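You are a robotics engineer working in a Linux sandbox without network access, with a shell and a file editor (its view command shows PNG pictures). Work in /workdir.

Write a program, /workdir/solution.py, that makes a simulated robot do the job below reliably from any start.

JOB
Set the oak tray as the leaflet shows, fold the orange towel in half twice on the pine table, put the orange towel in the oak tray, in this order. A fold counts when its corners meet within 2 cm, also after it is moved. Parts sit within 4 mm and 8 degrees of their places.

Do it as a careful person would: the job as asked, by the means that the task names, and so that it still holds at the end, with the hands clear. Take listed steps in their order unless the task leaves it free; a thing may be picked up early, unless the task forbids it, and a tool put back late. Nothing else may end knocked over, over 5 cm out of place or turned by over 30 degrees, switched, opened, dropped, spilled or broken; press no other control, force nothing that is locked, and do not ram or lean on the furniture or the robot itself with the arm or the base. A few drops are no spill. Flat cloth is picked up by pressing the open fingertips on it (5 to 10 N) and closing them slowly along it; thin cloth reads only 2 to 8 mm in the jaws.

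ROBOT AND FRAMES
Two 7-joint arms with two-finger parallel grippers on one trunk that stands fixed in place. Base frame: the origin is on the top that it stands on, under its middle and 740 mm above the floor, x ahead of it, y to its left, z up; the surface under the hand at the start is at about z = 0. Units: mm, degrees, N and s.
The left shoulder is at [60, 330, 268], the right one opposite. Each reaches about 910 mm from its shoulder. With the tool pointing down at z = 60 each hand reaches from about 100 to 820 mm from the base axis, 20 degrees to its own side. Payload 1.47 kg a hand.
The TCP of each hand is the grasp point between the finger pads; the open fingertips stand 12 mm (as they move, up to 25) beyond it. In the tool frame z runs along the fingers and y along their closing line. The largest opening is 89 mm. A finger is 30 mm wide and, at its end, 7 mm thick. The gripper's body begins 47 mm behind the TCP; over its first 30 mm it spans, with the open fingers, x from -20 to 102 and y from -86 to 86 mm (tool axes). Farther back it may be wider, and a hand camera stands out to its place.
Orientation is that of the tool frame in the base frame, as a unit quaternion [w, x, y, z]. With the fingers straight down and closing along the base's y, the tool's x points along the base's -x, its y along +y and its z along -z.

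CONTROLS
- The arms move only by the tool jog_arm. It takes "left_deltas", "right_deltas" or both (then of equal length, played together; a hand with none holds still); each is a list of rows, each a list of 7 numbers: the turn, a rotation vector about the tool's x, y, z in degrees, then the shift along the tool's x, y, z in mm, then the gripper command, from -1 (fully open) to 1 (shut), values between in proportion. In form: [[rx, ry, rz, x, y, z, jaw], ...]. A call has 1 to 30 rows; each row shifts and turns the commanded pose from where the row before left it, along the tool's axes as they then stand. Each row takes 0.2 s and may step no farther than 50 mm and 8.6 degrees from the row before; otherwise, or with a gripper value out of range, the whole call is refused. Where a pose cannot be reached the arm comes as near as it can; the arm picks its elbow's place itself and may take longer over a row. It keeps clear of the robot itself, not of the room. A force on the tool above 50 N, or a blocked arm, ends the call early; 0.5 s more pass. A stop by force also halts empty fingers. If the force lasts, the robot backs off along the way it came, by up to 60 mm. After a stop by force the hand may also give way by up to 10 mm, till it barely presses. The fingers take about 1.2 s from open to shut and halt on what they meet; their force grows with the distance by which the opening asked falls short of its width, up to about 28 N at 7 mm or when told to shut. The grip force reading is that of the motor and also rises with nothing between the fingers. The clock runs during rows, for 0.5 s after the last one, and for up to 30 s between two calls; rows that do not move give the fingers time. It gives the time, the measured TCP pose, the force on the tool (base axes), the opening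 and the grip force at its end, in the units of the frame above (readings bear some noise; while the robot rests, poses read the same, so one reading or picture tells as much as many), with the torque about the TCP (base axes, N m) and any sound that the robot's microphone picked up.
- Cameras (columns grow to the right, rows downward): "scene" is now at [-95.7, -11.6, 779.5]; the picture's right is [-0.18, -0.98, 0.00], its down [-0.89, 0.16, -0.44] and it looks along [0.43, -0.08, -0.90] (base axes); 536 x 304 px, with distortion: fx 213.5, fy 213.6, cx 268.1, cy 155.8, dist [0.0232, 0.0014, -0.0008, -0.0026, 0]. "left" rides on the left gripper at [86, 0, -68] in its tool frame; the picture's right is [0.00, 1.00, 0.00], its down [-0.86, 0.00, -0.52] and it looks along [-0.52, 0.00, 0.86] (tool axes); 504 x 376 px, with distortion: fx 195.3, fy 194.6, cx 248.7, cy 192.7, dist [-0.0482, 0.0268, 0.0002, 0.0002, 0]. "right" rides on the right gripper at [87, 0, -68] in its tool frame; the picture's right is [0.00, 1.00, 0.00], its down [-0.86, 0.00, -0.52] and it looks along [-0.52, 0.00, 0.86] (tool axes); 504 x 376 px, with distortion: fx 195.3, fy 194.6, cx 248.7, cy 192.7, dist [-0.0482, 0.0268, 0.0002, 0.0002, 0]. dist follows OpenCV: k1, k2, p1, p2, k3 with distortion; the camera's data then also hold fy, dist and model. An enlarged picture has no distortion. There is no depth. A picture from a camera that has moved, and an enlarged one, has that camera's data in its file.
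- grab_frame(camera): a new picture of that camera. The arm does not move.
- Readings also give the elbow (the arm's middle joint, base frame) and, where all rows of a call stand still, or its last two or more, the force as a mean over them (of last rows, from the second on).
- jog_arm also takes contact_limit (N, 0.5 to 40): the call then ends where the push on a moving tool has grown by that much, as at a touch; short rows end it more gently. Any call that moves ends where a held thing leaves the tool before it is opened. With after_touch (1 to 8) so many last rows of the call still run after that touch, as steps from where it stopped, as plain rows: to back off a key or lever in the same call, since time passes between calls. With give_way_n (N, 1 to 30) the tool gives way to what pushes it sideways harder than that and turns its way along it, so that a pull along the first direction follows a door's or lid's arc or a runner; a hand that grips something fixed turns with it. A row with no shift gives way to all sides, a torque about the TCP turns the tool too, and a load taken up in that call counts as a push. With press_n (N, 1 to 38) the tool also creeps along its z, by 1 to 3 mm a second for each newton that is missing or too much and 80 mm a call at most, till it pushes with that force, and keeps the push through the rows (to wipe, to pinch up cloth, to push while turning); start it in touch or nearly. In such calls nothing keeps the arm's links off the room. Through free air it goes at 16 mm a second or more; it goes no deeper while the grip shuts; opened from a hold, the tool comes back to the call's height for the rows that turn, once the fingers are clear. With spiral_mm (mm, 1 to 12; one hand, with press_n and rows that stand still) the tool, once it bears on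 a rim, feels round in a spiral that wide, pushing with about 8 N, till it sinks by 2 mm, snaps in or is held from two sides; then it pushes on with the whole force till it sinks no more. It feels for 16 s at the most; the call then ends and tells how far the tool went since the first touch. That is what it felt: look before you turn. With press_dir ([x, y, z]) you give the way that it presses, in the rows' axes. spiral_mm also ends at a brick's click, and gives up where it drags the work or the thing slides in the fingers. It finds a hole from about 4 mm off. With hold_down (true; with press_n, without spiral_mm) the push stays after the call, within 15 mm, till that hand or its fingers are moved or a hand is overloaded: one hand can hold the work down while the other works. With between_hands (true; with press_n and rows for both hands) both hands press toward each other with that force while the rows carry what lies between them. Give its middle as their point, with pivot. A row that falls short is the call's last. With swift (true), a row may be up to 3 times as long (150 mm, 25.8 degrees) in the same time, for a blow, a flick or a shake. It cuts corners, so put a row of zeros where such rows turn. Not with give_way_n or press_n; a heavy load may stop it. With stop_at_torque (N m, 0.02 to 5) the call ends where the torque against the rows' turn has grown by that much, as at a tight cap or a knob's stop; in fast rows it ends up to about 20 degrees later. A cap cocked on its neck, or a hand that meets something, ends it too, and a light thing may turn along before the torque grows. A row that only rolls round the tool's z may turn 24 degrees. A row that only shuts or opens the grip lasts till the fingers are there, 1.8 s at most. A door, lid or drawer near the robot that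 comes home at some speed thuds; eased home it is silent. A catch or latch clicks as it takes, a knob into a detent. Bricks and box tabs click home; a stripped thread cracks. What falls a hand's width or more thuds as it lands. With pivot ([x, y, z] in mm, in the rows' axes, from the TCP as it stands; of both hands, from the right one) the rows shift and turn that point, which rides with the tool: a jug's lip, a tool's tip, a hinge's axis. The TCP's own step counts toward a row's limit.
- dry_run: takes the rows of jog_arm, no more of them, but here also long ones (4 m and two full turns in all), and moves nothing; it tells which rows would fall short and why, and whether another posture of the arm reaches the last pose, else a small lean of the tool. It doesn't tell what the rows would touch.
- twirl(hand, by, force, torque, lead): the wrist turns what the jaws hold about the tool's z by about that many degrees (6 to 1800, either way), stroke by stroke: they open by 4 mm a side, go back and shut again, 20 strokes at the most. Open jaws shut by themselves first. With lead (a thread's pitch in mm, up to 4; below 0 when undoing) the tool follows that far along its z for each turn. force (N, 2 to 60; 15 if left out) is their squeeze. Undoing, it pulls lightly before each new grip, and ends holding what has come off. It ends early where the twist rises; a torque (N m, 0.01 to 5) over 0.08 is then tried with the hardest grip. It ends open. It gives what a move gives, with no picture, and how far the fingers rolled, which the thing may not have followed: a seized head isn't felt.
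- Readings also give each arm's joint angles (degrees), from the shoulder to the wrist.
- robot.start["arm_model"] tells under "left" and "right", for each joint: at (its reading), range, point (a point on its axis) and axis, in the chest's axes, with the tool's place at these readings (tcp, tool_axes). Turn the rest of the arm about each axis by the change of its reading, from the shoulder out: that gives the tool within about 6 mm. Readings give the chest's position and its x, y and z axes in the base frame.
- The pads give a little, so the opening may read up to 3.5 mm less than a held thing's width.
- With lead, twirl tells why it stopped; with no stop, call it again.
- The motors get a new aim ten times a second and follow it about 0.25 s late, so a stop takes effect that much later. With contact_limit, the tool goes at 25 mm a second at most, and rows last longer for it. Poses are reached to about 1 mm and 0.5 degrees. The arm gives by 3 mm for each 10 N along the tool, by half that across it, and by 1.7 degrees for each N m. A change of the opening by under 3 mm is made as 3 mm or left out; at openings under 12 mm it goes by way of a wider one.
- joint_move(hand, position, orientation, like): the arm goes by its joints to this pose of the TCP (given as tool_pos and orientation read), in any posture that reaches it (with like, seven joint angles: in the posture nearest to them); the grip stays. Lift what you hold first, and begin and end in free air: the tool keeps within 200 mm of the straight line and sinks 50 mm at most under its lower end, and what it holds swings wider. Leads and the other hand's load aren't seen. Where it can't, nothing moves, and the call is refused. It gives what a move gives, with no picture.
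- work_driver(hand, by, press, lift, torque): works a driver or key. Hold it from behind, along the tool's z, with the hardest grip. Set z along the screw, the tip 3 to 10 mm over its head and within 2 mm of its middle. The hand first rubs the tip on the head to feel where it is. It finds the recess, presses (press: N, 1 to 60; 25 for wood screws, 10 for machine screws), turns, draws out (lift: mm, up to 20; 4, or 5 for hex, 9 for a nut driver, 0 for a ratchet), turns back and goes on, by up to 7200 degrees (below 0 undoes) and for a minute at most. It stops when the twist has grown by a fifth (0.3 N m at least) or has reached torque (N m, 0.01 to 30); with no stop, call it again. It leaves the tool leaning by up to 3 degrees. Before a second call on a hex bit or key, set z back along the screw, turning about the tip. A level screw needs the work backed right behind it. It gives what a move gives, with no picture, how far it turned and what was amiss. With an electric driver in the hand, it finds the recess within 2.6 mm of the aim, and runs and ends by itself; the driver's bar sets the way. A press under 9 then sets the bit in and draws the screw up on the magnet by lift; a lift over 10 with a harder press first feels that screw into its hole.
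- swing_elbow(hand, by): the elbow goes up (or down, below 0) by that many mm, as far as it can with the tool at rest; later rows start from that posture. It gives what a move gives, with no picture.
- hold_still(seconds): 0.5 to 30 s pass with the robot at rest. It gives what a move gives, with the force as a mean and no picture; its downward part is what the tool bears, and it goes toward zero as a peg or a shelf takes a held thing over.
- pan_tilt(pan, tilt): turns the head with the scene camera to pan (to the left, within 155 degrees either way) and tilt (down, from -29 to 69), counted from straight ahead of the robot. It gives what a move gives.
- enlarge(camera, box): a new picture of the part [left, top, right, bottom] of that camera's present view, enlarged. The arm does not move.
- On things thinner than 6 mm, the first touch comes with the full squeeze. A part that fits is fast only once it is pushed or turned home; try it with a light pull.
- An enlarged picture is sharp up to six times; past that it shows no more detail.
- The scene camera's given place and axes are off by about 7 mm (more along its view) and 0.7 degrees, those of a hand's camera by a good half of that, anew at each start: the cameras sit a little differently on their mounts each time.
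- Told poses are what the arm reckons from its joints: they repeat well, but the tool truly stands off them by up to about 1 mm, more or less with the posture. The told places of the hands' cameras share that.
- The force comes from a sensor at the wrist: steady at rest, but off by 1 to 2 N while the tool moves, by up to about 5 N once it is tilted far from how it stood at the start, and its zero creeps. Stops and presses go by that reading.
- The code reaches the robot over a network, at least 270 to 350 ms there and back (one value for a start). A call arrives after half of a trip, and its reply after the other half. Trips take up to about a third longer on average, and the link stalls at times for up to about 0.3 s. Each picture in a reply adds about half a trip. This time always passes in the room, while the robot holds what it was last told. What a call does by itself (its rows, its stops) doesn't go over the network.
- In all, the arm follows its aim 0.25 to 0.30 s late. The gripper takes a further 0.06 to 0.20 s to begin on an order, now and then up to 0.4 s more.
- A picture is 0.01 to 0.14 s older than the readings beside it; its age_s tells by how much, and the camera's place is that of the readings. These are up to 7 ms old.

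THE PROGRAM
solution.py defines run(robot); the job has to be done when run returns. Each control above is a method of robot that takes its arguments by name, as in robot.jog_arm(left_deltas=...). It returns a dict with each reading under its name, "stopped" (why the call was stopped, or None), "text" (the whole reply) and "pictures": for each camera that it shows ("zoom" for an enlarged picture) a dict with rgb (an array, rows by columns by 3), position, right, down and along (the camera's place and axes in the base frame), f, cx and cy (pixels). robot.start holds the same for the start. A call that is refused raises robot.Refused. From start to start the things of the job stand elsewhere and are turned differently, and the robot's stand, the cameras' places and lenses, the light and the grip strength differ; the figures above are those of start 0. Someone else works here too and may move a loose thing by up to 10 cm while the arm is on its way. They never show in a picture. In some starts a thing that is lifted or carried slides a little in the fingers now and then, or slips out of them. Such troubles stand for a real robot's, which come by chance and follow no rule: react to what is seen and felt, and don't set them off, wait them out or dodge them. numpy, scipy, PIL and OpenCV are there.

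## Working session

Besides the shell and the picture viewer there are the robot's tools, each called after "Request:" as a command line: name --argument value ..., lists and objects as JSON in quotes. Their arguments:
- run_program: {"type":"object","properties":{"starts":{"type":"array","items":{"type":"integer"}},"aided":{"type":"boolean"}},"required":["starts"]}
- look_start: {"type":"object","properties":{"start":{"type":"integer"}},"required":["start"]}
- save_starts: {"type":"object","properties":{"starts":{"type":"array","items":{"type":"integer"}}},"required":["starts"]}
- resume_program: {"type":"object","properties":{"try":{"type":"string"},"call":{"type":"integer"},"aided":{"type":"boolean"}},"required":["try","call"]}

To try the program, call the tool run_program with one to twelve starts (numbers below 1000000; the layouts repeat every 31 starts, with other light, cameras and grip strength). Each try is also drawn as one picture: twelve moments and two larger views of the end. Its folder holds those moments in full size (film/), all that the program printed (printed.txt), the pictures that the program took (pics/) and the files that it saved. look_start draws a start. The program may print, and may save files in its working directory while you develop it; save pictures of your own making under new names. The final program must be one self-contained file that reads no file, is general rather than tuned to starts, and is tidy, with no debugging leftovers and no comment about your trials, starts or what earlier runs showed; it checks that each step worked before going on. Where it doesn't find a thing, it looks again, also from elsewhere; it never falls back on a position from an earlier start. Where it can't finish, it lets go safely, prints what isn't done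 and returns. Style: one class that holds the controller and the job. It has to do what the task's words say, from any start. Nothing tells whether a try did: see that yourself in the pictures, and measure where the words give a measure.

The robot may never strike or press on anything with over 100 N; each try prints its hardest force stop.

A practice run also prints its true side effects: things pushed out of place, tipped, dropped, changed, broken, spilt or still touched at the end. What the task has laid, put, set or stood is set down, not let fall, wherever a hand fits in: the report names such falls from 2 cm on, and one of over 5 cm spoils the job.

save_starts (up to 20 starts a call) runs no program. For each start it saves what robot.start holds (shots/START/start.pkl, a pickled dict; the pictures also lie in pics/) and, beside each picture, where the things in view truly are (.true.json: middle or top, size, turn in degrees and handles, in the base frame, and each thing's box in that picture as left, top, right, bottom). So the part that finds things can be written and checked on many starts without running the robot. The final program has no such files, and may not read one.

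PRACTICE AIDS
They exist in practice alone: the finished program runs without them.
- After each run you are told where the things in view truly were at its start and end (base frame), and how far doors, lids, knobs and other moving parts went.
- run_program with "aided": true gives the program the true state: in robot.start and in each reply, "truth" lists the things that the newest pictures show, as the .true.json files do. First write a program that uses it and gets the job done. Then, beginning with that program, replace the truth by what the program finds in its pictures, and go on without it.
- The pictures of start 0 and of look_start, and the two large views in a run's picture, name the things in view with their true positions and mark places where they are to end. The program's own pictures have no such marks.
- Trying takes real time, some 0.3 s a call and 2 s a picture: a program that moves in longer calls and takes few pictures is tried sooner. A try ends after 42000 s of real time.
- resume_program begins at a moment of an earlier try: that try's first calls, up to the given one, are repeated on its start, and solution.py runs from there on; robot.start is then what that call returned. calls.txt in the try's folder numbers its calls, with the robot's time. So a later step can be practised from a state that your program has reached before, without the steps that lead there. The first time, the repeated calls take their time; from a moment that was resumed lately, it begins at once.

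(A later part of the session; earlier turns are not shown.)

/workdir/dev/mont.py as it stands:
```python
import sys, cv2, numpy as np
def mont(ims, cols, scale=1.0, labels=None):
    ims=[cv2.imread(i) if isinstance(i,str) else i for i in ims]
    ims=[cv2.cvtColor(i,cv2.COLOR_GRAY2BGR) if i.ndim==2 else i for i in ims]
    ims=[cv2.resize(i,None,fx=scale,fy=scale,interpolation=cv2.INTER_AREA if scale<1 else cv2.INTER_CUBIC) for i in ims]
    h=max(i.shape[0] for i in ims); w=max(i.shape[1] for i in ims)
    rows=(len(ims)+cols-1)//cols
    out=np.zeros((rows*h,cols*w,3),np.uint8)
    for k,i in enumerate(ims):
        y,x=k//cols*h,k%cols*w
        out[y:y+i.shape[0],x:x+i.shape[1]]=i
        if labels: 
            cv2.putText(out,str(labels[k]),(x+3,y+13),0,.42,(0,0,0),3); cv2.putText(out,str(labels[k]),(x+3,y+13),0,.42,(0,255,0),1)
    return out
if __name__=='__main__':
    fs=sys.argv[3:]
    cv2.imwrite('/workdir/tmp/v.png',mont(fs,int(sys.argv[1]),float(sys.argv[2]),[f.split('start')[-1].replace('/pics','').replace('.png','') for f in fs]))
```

Request:
run_program --starts '[15,2,4,16,18,27,3,29]' --aided true

```text
start 15: the program ran to its end; ended at 1022 s after 395 calls; force stops 0; side effects: wt towel is still touched; picture: runs/043_start15/film.png
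truly, at the start (base frame, mm): oak tray middle [569.0, -211.0, 12.0], turned 84.0 degrees; teal miniature middle [346.0, 27.0, 44.0], turned -23.0 degrees; pink miniature middle [364.0, 90.0, 44.0], turned -94.0 degrees; yellow miniature middle [321.0, -155.0, 44.0], turned 111.0 degrees; stoneware crock middle [345.0, -80.0, 31.0], turned 90.0 degrees; wide cork middle [379.0, -143.0, 19.0], turned 9.0 degrees; china dish middle [345.0, -287.0, 20.0], turned 90.0 degrees; olive soap tablet middle [345.0, -214.0, 19.0], turned 90.0 degrees; orange towel middle [506.0, 173.0, 26.0], its own corners [[510.0, 250.0, 4.0], [406.0, 155.0, 15.0], [593.0, 123.0, 3.0], [499.0, 231.0, 84.0]], 23% lying open; pine table top [340.0, -60.0, 0.0], turned -90.0 degrees; oak tray top [565.0, -249.0, 6.0], turned 84.0 degrees; yellow t-shirt middle [606.0, -491.0, 31.0], its own corners (two of the hem, then the upper outer ends) [[574.0, -503.0, 9.0], [600.0, -510.0, 1.0], [664.0, -578.0, 1.0], [579.0, -392.0, 2.0]], the middle of its top edge [650.0, -475.0, 2.0], 22% lying open; oak tray leaflet middle [166.0, 16.0, 133.0], turned 90.0 degrees; toiletries board middle [345.0, -100.0, 4.0], turned 90.0 degrees
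truly, at the end (base frame, mm): oak tray middle [569.0, -211.0, 12.0], turned 84.0 degrees; teal miniature middle [346.0, 27.0, 44.0], turned -23.0 degrees; pink miniature middle [364.0, 90.0, 44.0], turned -94.0 degrees; yellow miniature middle [321.0, -155.0, 44.0], turned 111.0 degrees; stoneware crock middle [345.0, -80.0, 31.0], turned 90.0 degrees; wide cork middle [379.0, -143.0, 19.0], turned 9.0 degrees; china dish middle [345.0, -287.0, 20.0], turned 90.0 degrees; olive soap tablet middle [345.0, -214.0, 19.0], turned 90.0 degrees; orange towel middle [552.0, 29.0, 430.0], its own corners [[569.0, 17.0, 228.0], [559.0, -21.0, 354.0], [479.0, 57.0, 529.0], [531.0, 92.0, 333.0]], 12% lying open; pine table top [340.0, -60.0, 0.0], turned -90.0 degrees; oak tray top [565.0, -249.0, 6.0], turned 84.0 degrees; toiletries board middle [345.0, -100.0, 4.0], turned 90.0 degrees; oak tray leaflet middle [166.0, 16.0, 133.0], turned 90.0 degrees; yellow t-shirt middle [606.0, -491.0, 31.0], its own corners (two of the hem, then the upper outer ends) [[574.0, -503.0, 9.0], [600.0, -510.0, 1.0], [664.0, -578.0, 1.0], [579.0, -392.0, 2.0]], the middle of its top edge [650.0, -475.0, 2.0], 22% lying open
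Trying again: the towel does not hang by a corner
Trying again: the towel does not hang by a corner
Trying again: the towel does not hang by a corner
Trying again: the towel does not hang by a corner
Trying again: the towel does not hang by a corner
Trying again: the towel does not hang by a corner

start 2: the program ran to its end; ended at 1059 s after 458 calls; force stops 0; side effects: none; picture: runs/043_start2/film.png
truly, at the start (base frame, mm): oak tray middle [577.0, -214.0, 12.0], turned 90.0 degrees; teal miniature middle [405.0, -7.0, 36.0], turned -28.0 degrees; pink miniature middle [334.0, 48.0, 44.0], turned -136.0 degrees; yellow miniature middle [345.0, -65.0, 44.0], turned 90.0 degrees; stoneware crock middle [345.0, -130.0, 31.0], turned 90.0 degrees; wide cork middle [345.0, -200.0, 19.0], turned 90.0 degrees; china dish middle [312.0, -352.0, 20.0], turned -139.0 degrees; olive soap tablet middle [329.0, -261.0, 19.0], turned 117.0 degrees; orange towel middle [642.0, 143.0, 20.0], its own corners [[635.0, 215.0, 3.0], [526.0, 124.0, 15.0], [714.0, 82.0, 3.0], [720.0, 192.0, 3.0]], 31% lying open; pine table top [340.0, -110.0, 0.0], turned -90.0 degrees; oak tray top [577.0, -252.0, 6.0], turned 90.0 degrees; oak tray leaflet middle [172.0, -58.0, 133.0], turned 91.0 degrees; toiletries board middle [345.0, -150.0, 4.0], turned 90.0 degrees
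truly, at the end (base frame, mm): oak tray middle [577.0, -214.0, 12.0], turned 90.0 degrees; teal miniature middle [549.0, -123.0, 42.0], turned -29.0 degrees; pink miniature middle [364.0, 26.0, 44.0], turned -140.0 degrees; yellow miniature middle [367.0, -87.0, 44.0], turned 86.0 degrees; stoneware crock middle [363.0, -153.0, 31.0], turned 86.0 degrees; wide cork middle [359.0, -222.0, 19.0], turned 86.0 degrees; china dish middle [315.0, -372.0, 20.0], turned -143.0 degrees; olive soap tablet middle [339.0, -282.0, 19.0], turned 113.0 degrees; orange towel middle [572.0, -266.0, 19.0], its own corners [[642.0, -334.0, 35.0], [670.0, -343.0, 29.0], [646.0, -348.0, 36.0], [644.0, -336.0, 44.0]], 28% lying open; pine table top [340.0, -110.0, 0.0], turned -90.0 degrees; oak tray top [577.0, -252.0, 6.0], turned 90.0 degrees; toiletries board middle [362.0, -173.0, 4.0], turned 86.0 degrees; yellow t-shirt middle [606.0, -542.0, 31.0], its own corners (two of the hem, then the upper outer ends) [[574.0, -553.0, 9.0], [600.0, -560.0, 1.0], [664.0, -628.0, 1.0], [579.0, -442.0, 2.0]], the middle of its top edge [649.0, -525.0, 2.0], 22% lying open
Trying again: the towel's next corner does not show
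Trying again: the jaws did not get the towel
Trying again: the jaws did not get the towel
Trying again: stopped in row 2 (left hand): the held thing left the tool; the commanded pose is now the measured one
Trying again: the left arm has no room for that
Trying again: stopped in row 2 (left hand): the held thing left the tool; the commanded pose is now the measured one
Trying again: the towel does not hang by a corner

start 4: the program ran to its end; ended at 1134 s after 490 calls; force stops 0; side effects: none; picture: runs/043_start4/film.png
truly, at the start (base frame, mm): oak tray middle [577.0, -181.0, 12.0], turned 89.0 degrees; teal miniature middle [387.0, 99.0, 44.0], turned -121.0 degrees; pink miniature middle [345.0, 147.0, 44.0], turned 90.0 degrees; yellow miniature middle [329.0, 65.0, 44.0], turned 85.0 degrees; stoneware crock middle [371.0, -28.0, 31.0], turned -157.0 degrees; wide cork middle [353.0, -102.0, 19.0], turned 3.0 degrees; china dish middle [324.0, -261.0, 20.0], turned 79.0 degrees; olive soap tablet middle [345.0, -164.0, 19.0], turned 90.0 degrees; orange towel middle [598.0, 281.0, 20.0], its own corners [[573.0, 349.0, 3.0], [493.0, 234.0, 15.0], [687.0, 241.0, 3.0], [671.0, 328.0, 9.0]], 30% lying open; pine table top [340.0, -10.0, 0.0], turned -90.0 degrees; oak tray top [576.0, -219.0, 6.0], turned 89.0 degrees; yellow t-shirt middle [606.0, -441.0, 31.0], its own corners (two of the hem, then the upper outer ends) [[574.0, -453.0, 9.0], [600.0, -460.0, 1.0], [664.0, -528.0, 1.0], [579.0, -342.0, 2.0]], the middle of its top edge [650.0, -425.0, 2.0], 22% lying open; oak tray leaflet middle [165.0, 21.0, 133.0], turned 91.0 degrees; toiletries board middle [345.0, -50.0, 4.0], turned 90.0 degrees
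truly, at the end (base frame, mm): oak tray middle [577.0, -181.0, 12.0], turned 89.0 degrees; teal miniature middle [551.0, -90.0, 42.0], turned -122.0 degrees; pink miniature middle [345.0, 147.0, 44.0], turned 90.0 degrees; yellow miniature middle [329.0, 65.0, 44.0], turned 85.0 degrees; stoneware crock middle [371.0, -28.0, 31.0], turned -157.0 degrees; wide cork middle [353.0, -102.0, 19.0], turned 3.0 degrees; china dish middle [324.0, -261.0, 20.0], turned 79.0 degrees; olive soap tablet middle [345.0, -164.0, 19.0], turned 90.0 degrees; orange towel middle [578.0, -232.0, 18.0], its own corners [[657.0, -309.0, 21.0], [640.0, -304.0, 32.0], [642.0, -324.0, 29.0], [675.0, -305.0, 28.0]], 28% lying open; pine table top [340.0, -10.0, 0.0], turned -90.0 degrees; oak tray top [576.0, -219.0, 6.0], turned 89.0 degrees; yellow t-shirt middle [606.0, -441.0, 31.0], its own corners (two of the hem, then the upper outer ends) [[574.0, -453.0, 9.0], [600.0, -460.0, 1.0], [664.0, -528.0, 1.0], [579.0, -342.0, 2.0]], the middle of its top edge [650.0, -425.0, 2.0], 22% lying open; toiletries board middle [345.0, -50.0, 4.0], turned 90.0 degrees
Trying again: the towel's next corner does not show
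Trying again: the towel's next corner does not show
Trying again: the towel does not hang by a corner

start 16: the program ran to its end; ended at 1398 s after 606 calls; force stops 0; side effects: none; picture: runs/043_start16/film.png
truly, at the start (base frame, mm): oak tray middle [582.0, -255.0, 12.0], turned 91.0 degrees; teal miniature middle [423.0, 7.0, 36.0], turned -96.0 degrees; pink miniature middle [333.0, 54.0, 44.0], turned -152.0 degrees; yellow miniature middle [345.0, -65.0, 44.0], turned 90.0 degrees; stoneware crock middle [345.0, -130.0, 31.0], turned 90.0 degrees; wide cork middle [320.0, -196.0, 19.0], turned 46.0 degrees; china dish middle [345.0, -337.0, 20.0], turned 90.0 degrees; olive soap tablet middle [329.0, -265.0, 19.0], turned 177.0 degrees; orange towel middle [552.0, 164.0, 21.0], its own corners [[523.0, 225.0, 3.0], [465.0, 90.0, 15.0], [652.0, 141.0, 3.0], [525.0, 237.0, 65.0]], 30% lying open; pine table top [340.0, -110.0, 0.0], turned -90.0 degrees; oak tray top [583.0, -293.0, 6.0], turned 91.0 degrees; toiletries board middle [345.0, -150.0, 4.0], turned 90.0 degrees; oak tray leaflet middle [165.0, -34.0, 133.0], turned 89.0 degrees
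truly, at the end (base frame, mm): oak tray middle [582.0, -255.0, 12.0], turned 91.0 degrees; teal miniature middle [551.0, -166.0, 42.0], turned -96.0 degrees; pink miniature middle [333.0, 54.0, 44.0], turned -152.0 degrees; yellow miniature middle [337.0, -65.0, 44.0], turned 90.0 degrees; stoneware crock middle [345.0, -130.0, 31.0], turned 90.0 degrees; wide cork middle [320.0, -196.0, 19.0], turned 46.0 degrees; china dish middle [345.0, -337.0, 20.0], turned 90.0 degrees; olive soap tablet middle [329.0, -265.0, 19.0], turned 177.0 degrees; orange towel middle [613.0, 98.0, 15.0], its own corners [[637.0, -87.0, 4.0], [643.0, 277.0, 6.0], [579.0, 303.0, 15.0], [605.0, -48.0, 21.0]], 39% lying open; pine table top [340.0, -110.0, 0.0], turned -90.0 degrees; oak tray top [583.0, -293.0, 6.0], turned 91.0 degrees; toiletries board middle [345.0, -150.0, 4.0], turned 90.0 degrees; oak tray leaflet middle [165.0, -34.0, 133.0], turned 89.0 degrees
Trying again: the towel does not hang by a corner
Trying again: the towel does not hang by a corner
Trying again: stopped in row 13 (right hand): the held thing left the tool; the commanded pose is now the measured one
Trying again: the hands do not hold the ends of a long edge
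Trying again: the jaws did not get the towel
Trying again: the jaws did not get the towel
Trying again: the hands do not hold the ends of a long edge

start 18: the program ran to its end; ended at 821 s after 339 calls; force stops 0; side effects: none; picture: runs/043_start18/film.png
truly, at the start (base frame, mm): oak tray middle [556.0, -136.0, 12.0], turned 94.0 degrees; teal miniature middle [422.0, 43.0, 36.0], turned -6.0 degrees; pink miniature middle [347.0, 153.0, 44.0], turned -83.0 degrees; yellow miniature middle [348.0, 73.0, 44.0], turned -26.0 degrees; stoneware crock middle [339.0, -27.0, 31.0], turned 92.0 degrees; wide cork middle [342.0, -97.0, 19.0], turned 92.0 degrees; china dish middle [329.0, -250.0, 20.0], turned -177.0 degrees; olive soap tablet middle [344.0, -161.0, 19.0], turned 92.0 degrees; orange towel middle [623.0, 314.0, 18.0], its own corners [[589.0, 371.0, 3.0], [532.0, 237.0, 15.0], [717.0, 290.0, 3.0], [672.0, 392.0, 4.0]], 32% lying open; pine table top [340.0, -10.0, 0.0], turned -90.0 degrees; oak tray top [558.0, -174.0, 6.0], turned 94.0 degrees; toiletries board middle [340.0, -47.0, 4.0], turned 92.0 degrees; oak tray leaflet middle [166.0, -14.0, 133.0], turned 89.0 degrees; yellow t-shirt middle [606.0, -442.0, 31.0], its own corners (two of the hem, then the upper outer ends) [[574.0, -453.0, 9.0], [600.0, -460.0, 1.0], [664.0, -528.0, 1.0], [579.0, -342.0, 2.0]], the middle of its top edge [649.0, -425.0, 2.0], 22% lying open
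truly, at the end (base frame, mm): oak tray middle [556.0, -136.0, 12.0], turned 94.0 degrees; teal miniature middle [522.0, -47.0, 42.0], turned -2.0 degrees; pink miniature middle [347.0, 153.0, 44.0], turned -83.0 degrees; yellow miniature middle [348.0, 73.0, 44.0], turned -26.0 degrees; stoneware crock middle [339.0, -27.0, 31.0], turned 92.0 degrees; wide cork middle [342.0, -97.0, 19.0], turned 92.0 degrees; china dish middle [329.0, -250.0, 20.0], turned -177.0 degrees; olive soap tablet middle [344.0, -161.0, 19.0], turned 92.0 degrees; orange towel middle [554.0, -196.0, 19.0], its own corners [[635.0, -259.0, 29.0], [605.0, -288.0, 43.0], [614.0, -287.0, 36.0], [648.0, -257.0, 38.0]], 28% lying open; pine table top [340.0, -10.0, 0.0], turned -90.0 degrees; oak tray top [558.0, -174.0, 6.0], turned 94.0 degrees; yellow t-shirt middle [606.0, -442.0, 31.0], its own corners (two of the hem, then the upper outer ends) [[574.0, -453.0, 9.0], [600.0, -460.0, 1.0], [664.0, -528.0, 1.0], [579.0, -342.0, 2.0]], the middle of its top edge [649.0, -425.0, 2.0], 22% lying open; toiletries board middle [340.0, -47.0, 4.0], turned 92.0 degrees; oak tray leaflet middle [166.0, -14.0, 133.0], turned 89.0 degrees
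Trying again: the towel does not hang by a corner
Trying again: the towel does not hang by a corner

start 27: the program ran to its end; ended at 330 s after 175 calls; force stops 0; side effects: gw tee on the floor; gw tee was pushed out of place; picture: runs/043_start27/film.png
truly, at the start (base frame, mm): oak tray middle [592.0, -159.0, 12.0], turned -94.0 degrees; teal miniature middle [422.0, 67.0, 36.0], turned 83.0 degrees; pink miniature middle [345.0, 147.0, 44.0], turned 90.0 degrees; yellow miniature middle [414.0, -60.0, 36.0], turned 91.0 degrees; stoneware crock middle [345.0, -30.0, 31.0], turned 90.0 degrees; wide cork middle [345.0, -100.0, 19.0], turned 90.0 degrees; china dish middle [345.0, -237.0, 20.0], turned 90.0 degrees; olive soap tablet middle [324.0, -153.0, 19.0], turned 91.0 degrees; orange towel middle [573.0, 268.0, 22.0], its own corners [[600.0, 342.0, 3.0], [466.0, 281.0, 12.0], [632.0, 194.0, 3.0], [581.0, 331.0, 55.0]], 27% lying open; pine table top [340.0, -10.0, 0.0], turned -90.0 degrees; oak tray top [594.0, -121.0, 6.0], turned -94.0 degrees; yellow t-shirt middle [606.0, -441.0, 31.0], its own corners (two of the hem, then the upper outer ends) [[574.0, -453.0, 9.0], [600.0, -460.0, 1.0], [664.0, -528.0, 1.0], [579.0, -342.0, 2.0]], the middle of its top edge [650.0, -425.0, 2.0], 22% lying open; oak tray leaflet middle [171.0, 21.0, 133.0], turned 93.0 degrees; toiletries board middle [345.0, -50.0, 4.0], turned 90.0 degrees
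truly, at the end (base frame, mm): oak tray middle [670.0, -391.0, 12.0], turned -80.0 degrees; teal miniature middle [443.0, -2.0, 36.0], turned 22.0 degrees; pink miniature middle [345.0, 147.0, 44.0], turned 90.0 degrees; yellow miniature middle [414.0, -60.0, 36.0], turned 91.0 degrees; stoneware crock middle [345.0, -30.0, 31.0], turned 90.0 degrees; wide cork middle [345.0, -100.0, 19.0], turned 90.0 degrees; china dish middle [345.0, -237.0, 20.0], turned 90.0 degrees; olive soap tablet middle [324.0, -153.0, 19.0], turned 91.0 degrees; orange towel middle [573.0, 268.0, 22.0], its own corners [[600.0, 342.0, 3.0], [466.0, 281.0, 12.0], [632.0, 194.0, 3.0], [581.0, 331.0, 55.0]], 27% lying open; pine table top [340.0, -10.0, 0.0], turned -90.0 degrees; oak tray top [664.0, -353.0, 6.0], turned -80.0 degrees; toiletries board middle [345.0, -50.0, 4.0], turned 90.0 degrees; oak tray leaflet middle [171.0, 21.0, 133.0], turned 93.0 degrees
Trying again: the right arm has no room for that
Trying again: the right arm has no room for that
Trying again: the right arm has no room for that
Trying again: the right arm has no room for that
Trying again: the right arm has no room for that
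Trying again: the right arm has no room for that

start 3: the program ran to its end; ended at 1256 s after 543 calls; force stops 0; side effects: none; picture: runs/043_start3/film.png
truly, at the start (base frame, mm): oak tray middle [600.0, -250.0, 12.0], turned 178.0 degrees; teal miniature middle [421.0, -13.0, 14.0], turned 93.0 degrees; pink miniature middle [358.0, 105.0, 14.0], turned 180.0 degrees; yellow miniature middle [406.0, -213.0, 36.0], turned -175.0 degrees; stoneware crock middle [409.0, -133.0, 23.0], turned -157.0 degrees; wide cork middle [332.0, -201.0, 19.0], turned 90.0 degrees; china dish middle [297.0, -367.0, 20.0], turned 155.0 degrees; olive soap tablet middle [314.0, -276.0, 19.0], turned 174.0 degrees; orange towel middle [543.0, 156.0, 21.0], its own corners [[518.0, 219.0, 3.0], [449.0, 92.0, 15.0], [634.0, 127.0, 3.0], [510.0, 214.0, 58.0]], 30% lying open; pine table top [340.0, -110.0, 0.0], turned -90.0 degrees; oak tray top [638.0, -251.0, 6.0], turned 178.0 degrees; toiletries board middle [332.0, -151.0, 4.0], turned 90.0 degrees; oak tray leaflet middle [172.0, -55.0, 133.0], turned 90.0 degrees; yellow t-shirt middle [606.0, -541.0, 31.0], its own corners (two of the hem, then the upper outer ends) [[574.0, -553.0, 9.0], [600.0, -560.0, 1.0], [664.0, -628.0, 1.0], [579.0, -442.0, 2.0]], the middle of its top edge [650.0, -525.0, 2.0], 22% lying open
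truly, at the end (base frame, mm): oak tray middle [600.0, -250.0, 12.0], turned 178.0 degrees; teal miniature middle [510.0, -276.0, 42.0], turned 122.0 degrees; pink miniature middle [358.0, 105.0, 14.0], turned 180.0 degrees; yellow miniature middle [406.0, -213.0, 36.0], turned -175.0 degrees; stoneware crock middle [409.0, -133.0, 23.0], turned -157.0 degrees; wide cork middle [332.0, -201.0, 19.0], turned 90.0 degrees; china dish middle [297.0, -367.0, 20.0], turned 155.0 degrees; olive soap tablet middle [314.0, -276.0, 19.0], turned 174.0 degrees; orange towel middle [659.0, -251.0, 19.0], its own corners [[720.0, -161.0, 31.0], [740.0, -171.0, 30.0], [759.0, -195.0, 24.0], [713.0, -167.0, 37.0]], 28% lying open; pine table top [340.0, -110.0, 0.0], turned -90.0 degrees; oak tray top [638.0, -251.0, 6.0], turned 178.0 degrees; yellow t-shirt middle [606.0, -541.0, 31.0], its own corners (two of the hem, then the upper outer ends) [[574.0, -553.0, 9.0], [600.0, -560.0, 1.0], [664.0, -628.0, 1.0], [579.0, -442.0, 2.0]], the middle of its top edge [650.0, -525.0, 2.0], 22% lying open; toiletries board middle [332.0, -151.0, 4.0], turned 90.0 degrees
Trying again: stopped in row 24 (left hand): the held thing left the tool; the commanded pose is now the measured one
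Trying again: the towel does not hang by a corner
Trying again: the towel does not hang by a corner
Trying again: the towel does not hang by a corner
Trying again: stopped in row 11 (left hand): the held thing left the tool; the commanded pose is now the measured one
Trying again: the towel does not hang by a corner
Trying again: the towel does not hang by a corner
Trying again: the towel does not hang by a corner

start 29: the program ran to its end; ended at 1235 s after 526 calls; force stops 0; side effects: wt towel is still touched; picture: runs/043_start29/film.png
truly, at the start (base frame, mm): oak tray middle [552.0, -166.0, 12.0], turned -2.0 degrees; teal miniature middle [412.0, 88.0, 36.0], turned 23.0 degrees; pink miniature middle [376.0, 142.0, 44.0], turned -88.0 degrees; yellow miniature middle [421.0, 14.0, 36.0], turned -95.0 degrees; stoneware crock middle [354.0, 2.0, 31.0], turned -165.0 degrees; wide cork middle [363.0, -106.0, 19.0], turned -21.0 degrees; china dish middle [342.0, -267.0, 20.0], turned -51.0 degrees; olive soap tablet middle [289.0, -165.0, 15.0], turned 0.0 degrees; orange towel middle [655.0, 301.0, 16.0], its own corners [[621.0, 361.0, 3.0], [557.0, 232.0, 15.0], [748.0, 266.0, -12.0], [697.0, 391.0, 3.0]], 33% lying open; pine table top [340.0, -10.0, 0.0], turned -90.0 degrees; oak tray top [514.0, -164.0, 6.0], turned -2.0 degrees; toiletries board middle [345.0, -50.0, 4.0], turned 90.0 degrees; oak tray leaflet middle [170.0, 20.0, 133.0], turned 90.0 degrees; yellow t-shirt middle [606.0, -441.0, 31.0], its own corners (two of the hem, then the upper outer ends) [[574.0, -453.0, 9.0], [600.0, -460.0, 1.0], [664.0, -528.0, 1.0], [579.0, -342.0, 2.0]], the middle of its top edge [650.0, -425.0, 2.0], 22% lying open
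truly, at the end (base frame, mm): oak tray middle [552.0, -166.0, 12.0], turned -2.0 degrees; teal miniature middle [644.0, -140.0, 42.0], turned -99.0 degrees; pink miniature middle [645.0, -102.0, 42.0], turned -29.0 degrees; yellow miniature middle [646.0, -62.0, 42.0], turned -97.0 degrees; stoneware crock middle [354.0, 2.0, 31.0], turned -165.0 degrees; wide cork middle [363.0, -106.0, 19.0], turned -21.0 degrees; china dish middle [342.0, -267.0, 20.0], turned -51.0 degrees; olive soap tablet middle [289.0, -165.0, 15.0], turned 0.0 degrees; orange towel middle [525.0, 163.0, 24.0], its own corners [[574.0, 283.0, 3.0], [522.0, 224.0, 41.0], [482.0, 270.0, 3.0], [488.0, 198.0, 32.0]], 24% lying open; pine table top [340.0, -10.0, 0.0], turned -90.0 degrees; oak tray top [514.0, -164.0, 6.0], turned -2.0 degrees; toiletries board middle [345.0, -50.0, 4.0], turned 90.0 degrees; oak tray leaflet middle [170.0, 20.0, 133.0], turned 90.0 degrees; yellow t-shirt middle [606.0, -441.0, 31.0], its own corners (two of the hem, then the upper outer ends) [[574.0, -453.0, 9.0], [600.0, -460.0, 1.0], [664.0, -528.0, 1.0], [579.0, -342.0, 2.0]], the middle of its top edge [650.0, -425.0, 2.0], 22% lying open
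Trying again: the towel's next corner does not show
Trying again: stopped in row 15 (left hand): the held thing left the tool; the commanded pose is now the measured one
Trying again: the jaws did not get the towel
Trying again: the jaws did not get the towel
Trying again: the jaws did not get the towel
Trying again: the jaws did not get the towel
Trying again: the jaws did not get the towel
Trying again: the jaws did not get the towel
```

```bash
cd /workdir && for d in runs/043_*; do echo == $d; sed -n '/CLEARED/,$p' $d/say.txt | grep -E "RESULT|SETBACK|FLAT|CRASH|outline|STOP|REFUSED" | sed 's/ tips.*//' | cut -c1-170 | awk '/outline/{printf "%s %s %s; ", $1,$3,$4; next}{print}'; done
```

```text
== runs/043_start15
#38 236 [254,143]; #70 600 [426,234]; #89 959 [395,281]; #105 SETBACK the towel does not hang by a corner
#114 358 [277,208]; #126 SETBACK the towel does not hang by a corner
#135 261 [262,131]; #146 SETBACK the towel does not hang by a corner
#156 269 [253,138]; #167 SETBACK the towel does not hang by a corner
#176 239 [234,149]; #190 SETBACK the towel does not hang by a corner
#199 331 [257,191]; #211 SETBACK the towel does not hang by a corner
#221 341 [288,174]; #258 602 [463,183]; #294 580 [422,223]; #312 1062 [400,288]; #312 FLAT
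#321 RESULT held1 [-.00,4.0,18.0] [-1.0,3.0,6.0]
#328 533 [395,149]; #328 RESULT fold1 [-.00,4.0,18.0] [-.00,3.0,6.0] 128 127
#337 RESULT held2 33 [[20,4,11],[-2,-2,3],[-7,6,15],[-10,-9,16]]
#343 296 [218,145]; #343 RESULT fold2 34 [[20,5,11],[-2,-2,3],[-8,6,15],[-10,-8,16]]
#359 311 [230,163]; #359 RESULT end 75 [[27,2,33],[15,6,20],[0,13,32],[-43,-20,18]] [[37,-120],[71,70],[-57,113],[-89,-104]]
#373 216 [184,154]; #379 204 [177,153]; #395 SETBACK the towel does not hang by a corner
#395 DEV STOP
== runs/043_start16
#68 324 [257,179]; #103 583 [459,236]; #122 1056 [394,284]; #122 FLAT
#131 RESULT held1 [63,-36,-1.0] [-24.0,13.0,6.0]
#138 536 [400,150]; #138 RESULT fold1 [66,-35,.00] [-24.0,12.0,6.0] 126 132
#147 RESULT held2 26.0 [[8,4,7],[-16,-6,5],[8,-6,11],[-1,8,21]]
#153 283 [205,147]; #153 RESULT fold2 26.0 [[8,4,8],[-16,-6,5],[8,-6,11],[-1,8,21]]
#169 272 [216,137]; #169 RESULT end 36 [[11,1,16],[-6,-5,10],[14,8,20],[-19,-3,29]] [[-60,-111],[71,-101],[72,84],[-51,101]]
#183 235 [197,149]; #191 193 [154,147]; #205 SETBACK the towel does not hang by a corner
#214 268 [253,162]; #228 SETBACK the towel does not hang by a corner
#237 226 [180,174]; #258 SETBACK stopped in row 13 (right hand): the held thing left the tool; the commanded pose is now the measured one
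#267 360 [273,171]; #271 359 [272,170]; #306 600 [487,246]; #324 453 [442,202]; #360 621 [469,228]; #400 516 [383,237]; #408 SETBACK the hands do not hold the ends of a long edge
#416 465 [351,190]; #453 659 [461,243]; #481 586 [493,233]; #498 1017 [396,276]; #504 SETBACK the jaws did not get the towel
#510 1029 [403,278]; #516 SETBACK the jaws did not get the towel
#522 1035 [403,279]; #553 662 [487,220]; #595 524 [392,234]; #603 SETBACK the hands do not hold the ends of a long edge
#606 SETBACK the towel does not lie flat
== runs/043_start18
#67 335 [244,182]; #111 553 [402,223]; #129 1049 [398,287]; #129 FLAT
#138 RESULT held1 [-32,-2.0,5.0] [-26.0,-1.0,8.0]
#145 582 [395,165]; #145 RESULT fold1 [-32,-2.0,5.0] [-25.0,-1.0,8.0] 142 138
#153 RESULT held2 32 [[2,-12,3],[-7,10,3],[3,-10,10],[1,14,22]]
#159 292 [207,149]; #159 RESULT fold2 32 [[1,-12,3],[-7,10,3],[3,-10,10],[2,14,22]]
#173 292 [217,149]; #173 RESULT end 31 [[9,-9,30],[-5,0,10],[13,2,26],[-17,6,32]] [[35,-108],[70,83],[-76,100],[-91,-90]]
#192 225 [191,152]; #196 198 [161,151]; #208 SETBACK the towel does not hang by a corner
#218 252 [194,178]; #236 SETBACK the towel does not hang by a corner
#245 330 [296,150]; #279 580 [378,232]; #296 1050 [393,286]; #296 FLAT
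#304 RESULT held1 [76,-58,1.0] [-2.0,2.0,12.0]
#311 533 [394,150]; #311 RESULT fold1 [78,-58,.00] [-1.0,2.0,11.0] 131 126
#319 RESULT held2 35 [[6,14,6],[-15,-14,7],[4,-1,9],[4,1,21]]
#325 280 [205,145]; #325 RESULT fold2 35 [[6,14,6],[-15,-14,7],[4,-1,9],[4,1,21]]
#339 283 [221,157]; #339 RESULT end 53 [[22,16,38],[10,14,29],[-12,-14,36],[-20,-15,43]] [[32,-107],[70,72],[-48,125],[-115,-46]]
== runs/043_start2
#66 331 [249,179]; #111 524 [398,185]; #111 SETBACK the towel's next corner does not show
#118 613 [472,193]; #156 660 [483,233]; #199 481 [383,224]; #216 1028 [398,287]; #222 SETBACK the jaws did not get the towel
#228 1038 [398,285]; #234 SETBACK the jaws did not get the towel
#240 1037 [398,285]; #246 SETBACK stopped in row 2 (left hand): the held thing left the tool; the commanded pose is now the measured one
#252 1086 [404,369]; #252 SETBACK the left arm has no room for that
#256 1040 [399,285]; #261 SETBACK stopped in row 2 (left hand): the held thing left the tool; the commanded pose is now the measured one
#267 1043 [399,283]; #267 FLAT
#280 RESULT held1 [-29.0,-2.0,5.0] [-26.0,-1.0,8.0]
#287 571 [393,161]; #287 RESULT fold1 [-29.0,-2.0,5.0] [-27.0,-1.0,9.0] 133 140
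#296 RESULT held2 27.7 [[4,-10,5],[-6,10,3],[3,-10,11],[-2,10,22]]
#302 288 [201,150]; #302 RESULT fold2 27.7 [[4,-11,5],[-6,11,3],[4,-11,11],[-2,10,22]]
#316 308 [221,153]; #316 RESULT end 37 [[7,-15,12],[-1,8,9],[15,3,19],[-21,4,28]] [[-81,-102],[61,-107],[74,86],[-77,87]]
#330 224 [192,149]; #338 198 [167,145]; #352 SETBACK the towel does not hang by a corner
#361 280 [201,156]; #394 524 [391,211]; #413 1032 [394,284]; #413 FLAT
#422 RESULT held1 [1.0,3.0,15.0] [-.00,3.0,6.0]
#429 520 [395,149]; #429 RESULT fold1 [2.0,3.0,14.0] [1.0,3.0,6.0] 127 122
#438 RESULT held2 29.9 [[5,0,4],[-16,-10,3],[6,8,10],[4,2,18]]
#444 276 [203,144]; #444 RESULT fold2 30 [[5,-1,4],[-16,-11,3],[6,9,9],[4,2,18]]
#458 297 [220,145]; #458 RESULT end 31 [[20,-3,29],[-4,-8,36],[-8,6,35],[-6,4,44]] [[25,-111],[66,88],[-55,118],[-91,-91]]
== runs/043_start27
== runs/043_start29
#140 310 [222,174]; #144 307 [224,173]; #188 552 [400,218]; #205 1029 [392,283]; #243 637 [490,223]; #274 561 [419,222]; #293 1058 [399,282]; #293 FLAT
#301 RESULT held1 [-4.0,4.0,12.0] [-.00,5.0,5.0]
#308 530 [397,147]; #308 RESULT fold1 [-4.0,4.0,12.0] [-.00,5.0,5.0] 128 127
#316 RESULT held2 15.7 [[2,1,9],[-6,3,3],[4,5,15],[0,-8,12]]
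#322 284 [204,148]; #322 RESULT fold2 15.8 [[2,1,9],[-6,3,3],[4,5,15],[1,-8,12]]
#336 286 [209,151]; #336 RESULT end 45 [[15,3,20],[-12,5,9],[-13,16,26],[9,-23,28]] [[114,81],[-3,115],[-57,-69],[49,-112]]
#350 233 [207,161]; #354 199 [163,162]; #393 626 [359,268]; #393 SETBACK the towel's next corner does not show
#400 656 [354,276]; #436 661 [498,217]; #443 SETBACK stopped in row 15 (left hand): the held thing left the tool; the commanded pose is now the measured one
#449 248 [212,159]; #456 SETBACK the jaws did not get the towel
#462 246 [212,160]; #468 SETBACK the jaws did not get the towel
#474 247 [212,159]; #480 SETBACK the jaws did not get the towel
#486 247 [213,160]; #491 SETBACK the jaws did not get the towel
#497 246 [212,160]; #503 SETBACK the jaws did not get the towel
#509 250 [213,161]; #514 SETBACK the jaws did not get the towel
#520 248 [212,160]; #526 SETBACK the jaws did not get the towel
#526 DEV STOP
== runs/043_start3
#94 319 [255,170]; #129 567 [414,218]; #146 1019 [391,285]; #179 628 [478,227]; #186 SETBACK stopped in row 24 (left hand): the held thing left the tool; the commanded pose is now the measured one
#188 SETBACK a pose is out of reach
#192 231 [235,147]; #198 231 [228,148]; #211 SETBACK the towel does not hang by a corner
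#221 311 [279,185]; #234 SETBACK the towel does not hang by a corner
#244 324 [261,178]; #258 SETBACK the towel does not hang by a corner
#268 366 [292,177]; #299 614 [434,236]; #305 SETBACK stopped in row 11 (left hand): the held thing left the tool; the commanded pose is now the measured one
#313 270 [220,174]; #313 SETBACK the left arm has no room for that
#317 266 [208,179]; #317 SETBACK the left arm has no room for that
#321 173 [177,156]; #327 264 [219,172]; #346 SETBACK the towel does not hang by a corner
#355 308 [271,168]; #371 SETBACK the towel does not hang by a corner
#381 236 [193,171]; #393 SETBACK the towel does not hang by a corner
#403 292 [311,138]; #442 818 [423,240]; #479 519 [377,225]; #497 1039 [394,287]; #497 FLAT
#506 RESULT held1 [68,-28.0,-.00] [-.00,16.0,5.0]
#513 543 [393,160]; #513 RESULT fold1 [67,-26.0,-.00] [-.00,16.0,5.0] 144 123
#522 RESULT held2 55 [[9,18,3],[-25,-25,3],[8,14,9],[9,-8,11]]
#528 296 [207,153]; #528 RESULT fold2 54 [[9,18,3],[-25,-24,3],[8,14,9],[9,-8,12]]
#543 291 [206,168]; #543 RESULT end 55 [[7,2,30],[26,-22,24],[-13,12,31],[-20,6,37]] [[-117,-60],[16,-114],[59,60],[-71,108]]
== runs/043_start4
#69 320 [254,172]; #104 491 [406,192]; #104 SETBACK the towel's next corner does not show
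#111 548 [472,200]; #148 660 [499,227]; #184 948 [408,260]; #184 SETBACK the towel's next corner does not show
#191 994 [408,261]; #212 947 [399,258]; #278 564 [392,227]; #297 1055 [397,282]; #297 FLAT
#306 RESULT held1 [3.0,-4.0,6.0] [-.00,-3.0,8.0]
#313 525 [396,156]; #313 RESULT fold1 [3.0,-5.0,6.0] [-.00,-3.0,8.0] 127 126
#322 RESULT held2 46 [[-8,-12,12],[-12,-9,3],[18,24,13],[0,-3,17]]
#328 284 [218,150]; #328 RESULT fold2 46 [[-8,-12,12],[-12,-9,3],[18,24,13],[0,-3,17]]
#344 281 [216,147]; #344 RESULT end 39 [[0,-9,18],[0,-5,9],[16,19,23],[-16,-4,24]] [[51,-108],[76,83],[-53,104],[-84,-88]]
#358 229 [188,158]; #362 201 [159,158]; #376 SETBACK the towel does not hang by a corner
#385 310 [234,161]; #425 584 [357,250]; #443 1041 [392,285]; #443 FLAT
#453 RESULT held1 [63,-57,.00] [-38,9.0,3.0]
#460 537 [393,154]; #460 RESULT fold1 [63,-57,.00] [-38,9.0,3.0] 122 136
#468 RESULT held2 30 [[7,5,8],[-14,-8,4],[5,-10,7],[2,13,19]]
#474 286 [204,148]; #474 RESULT fold2 31 [[7,6,8],[-15,-8,4],[5,-10,7],[2,13,19]]
#490 296 [216,148]; #490 RESULT end 38 [[22,6,28],[4,2,21],[-12,-14,29],[-14,6,32]] [[41,-116],[70,70],[-48,107],[-82,-100]]
```

```bash
cd /workdir && R=runs/043_start; python3 dev/mont.py 6 1.0 ${R}15/c{343,359}.jpg ${R}29/c{322,336}.jpg ${R}2/c{444,458}.jpg ${R}4/c{328,344}.jpg ${R}18/c{159,173}.jpg ${R}2/c{302,316}.jpg; cp tmp/v.png tmp/v1.png; python3 dev/mont.py 4 0.75 ${R}15/c{089,312}.jpg ${R}16/c122.jpg ${R}18/c{129,296}.jpg ${R}2/c{216,413}.jpg ${R}29/c{205,293}.jpg ${R}3/c146.jpg ${R}2/c111.jpg ${R}4/c104.jpg
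```

```text
(no output)
```

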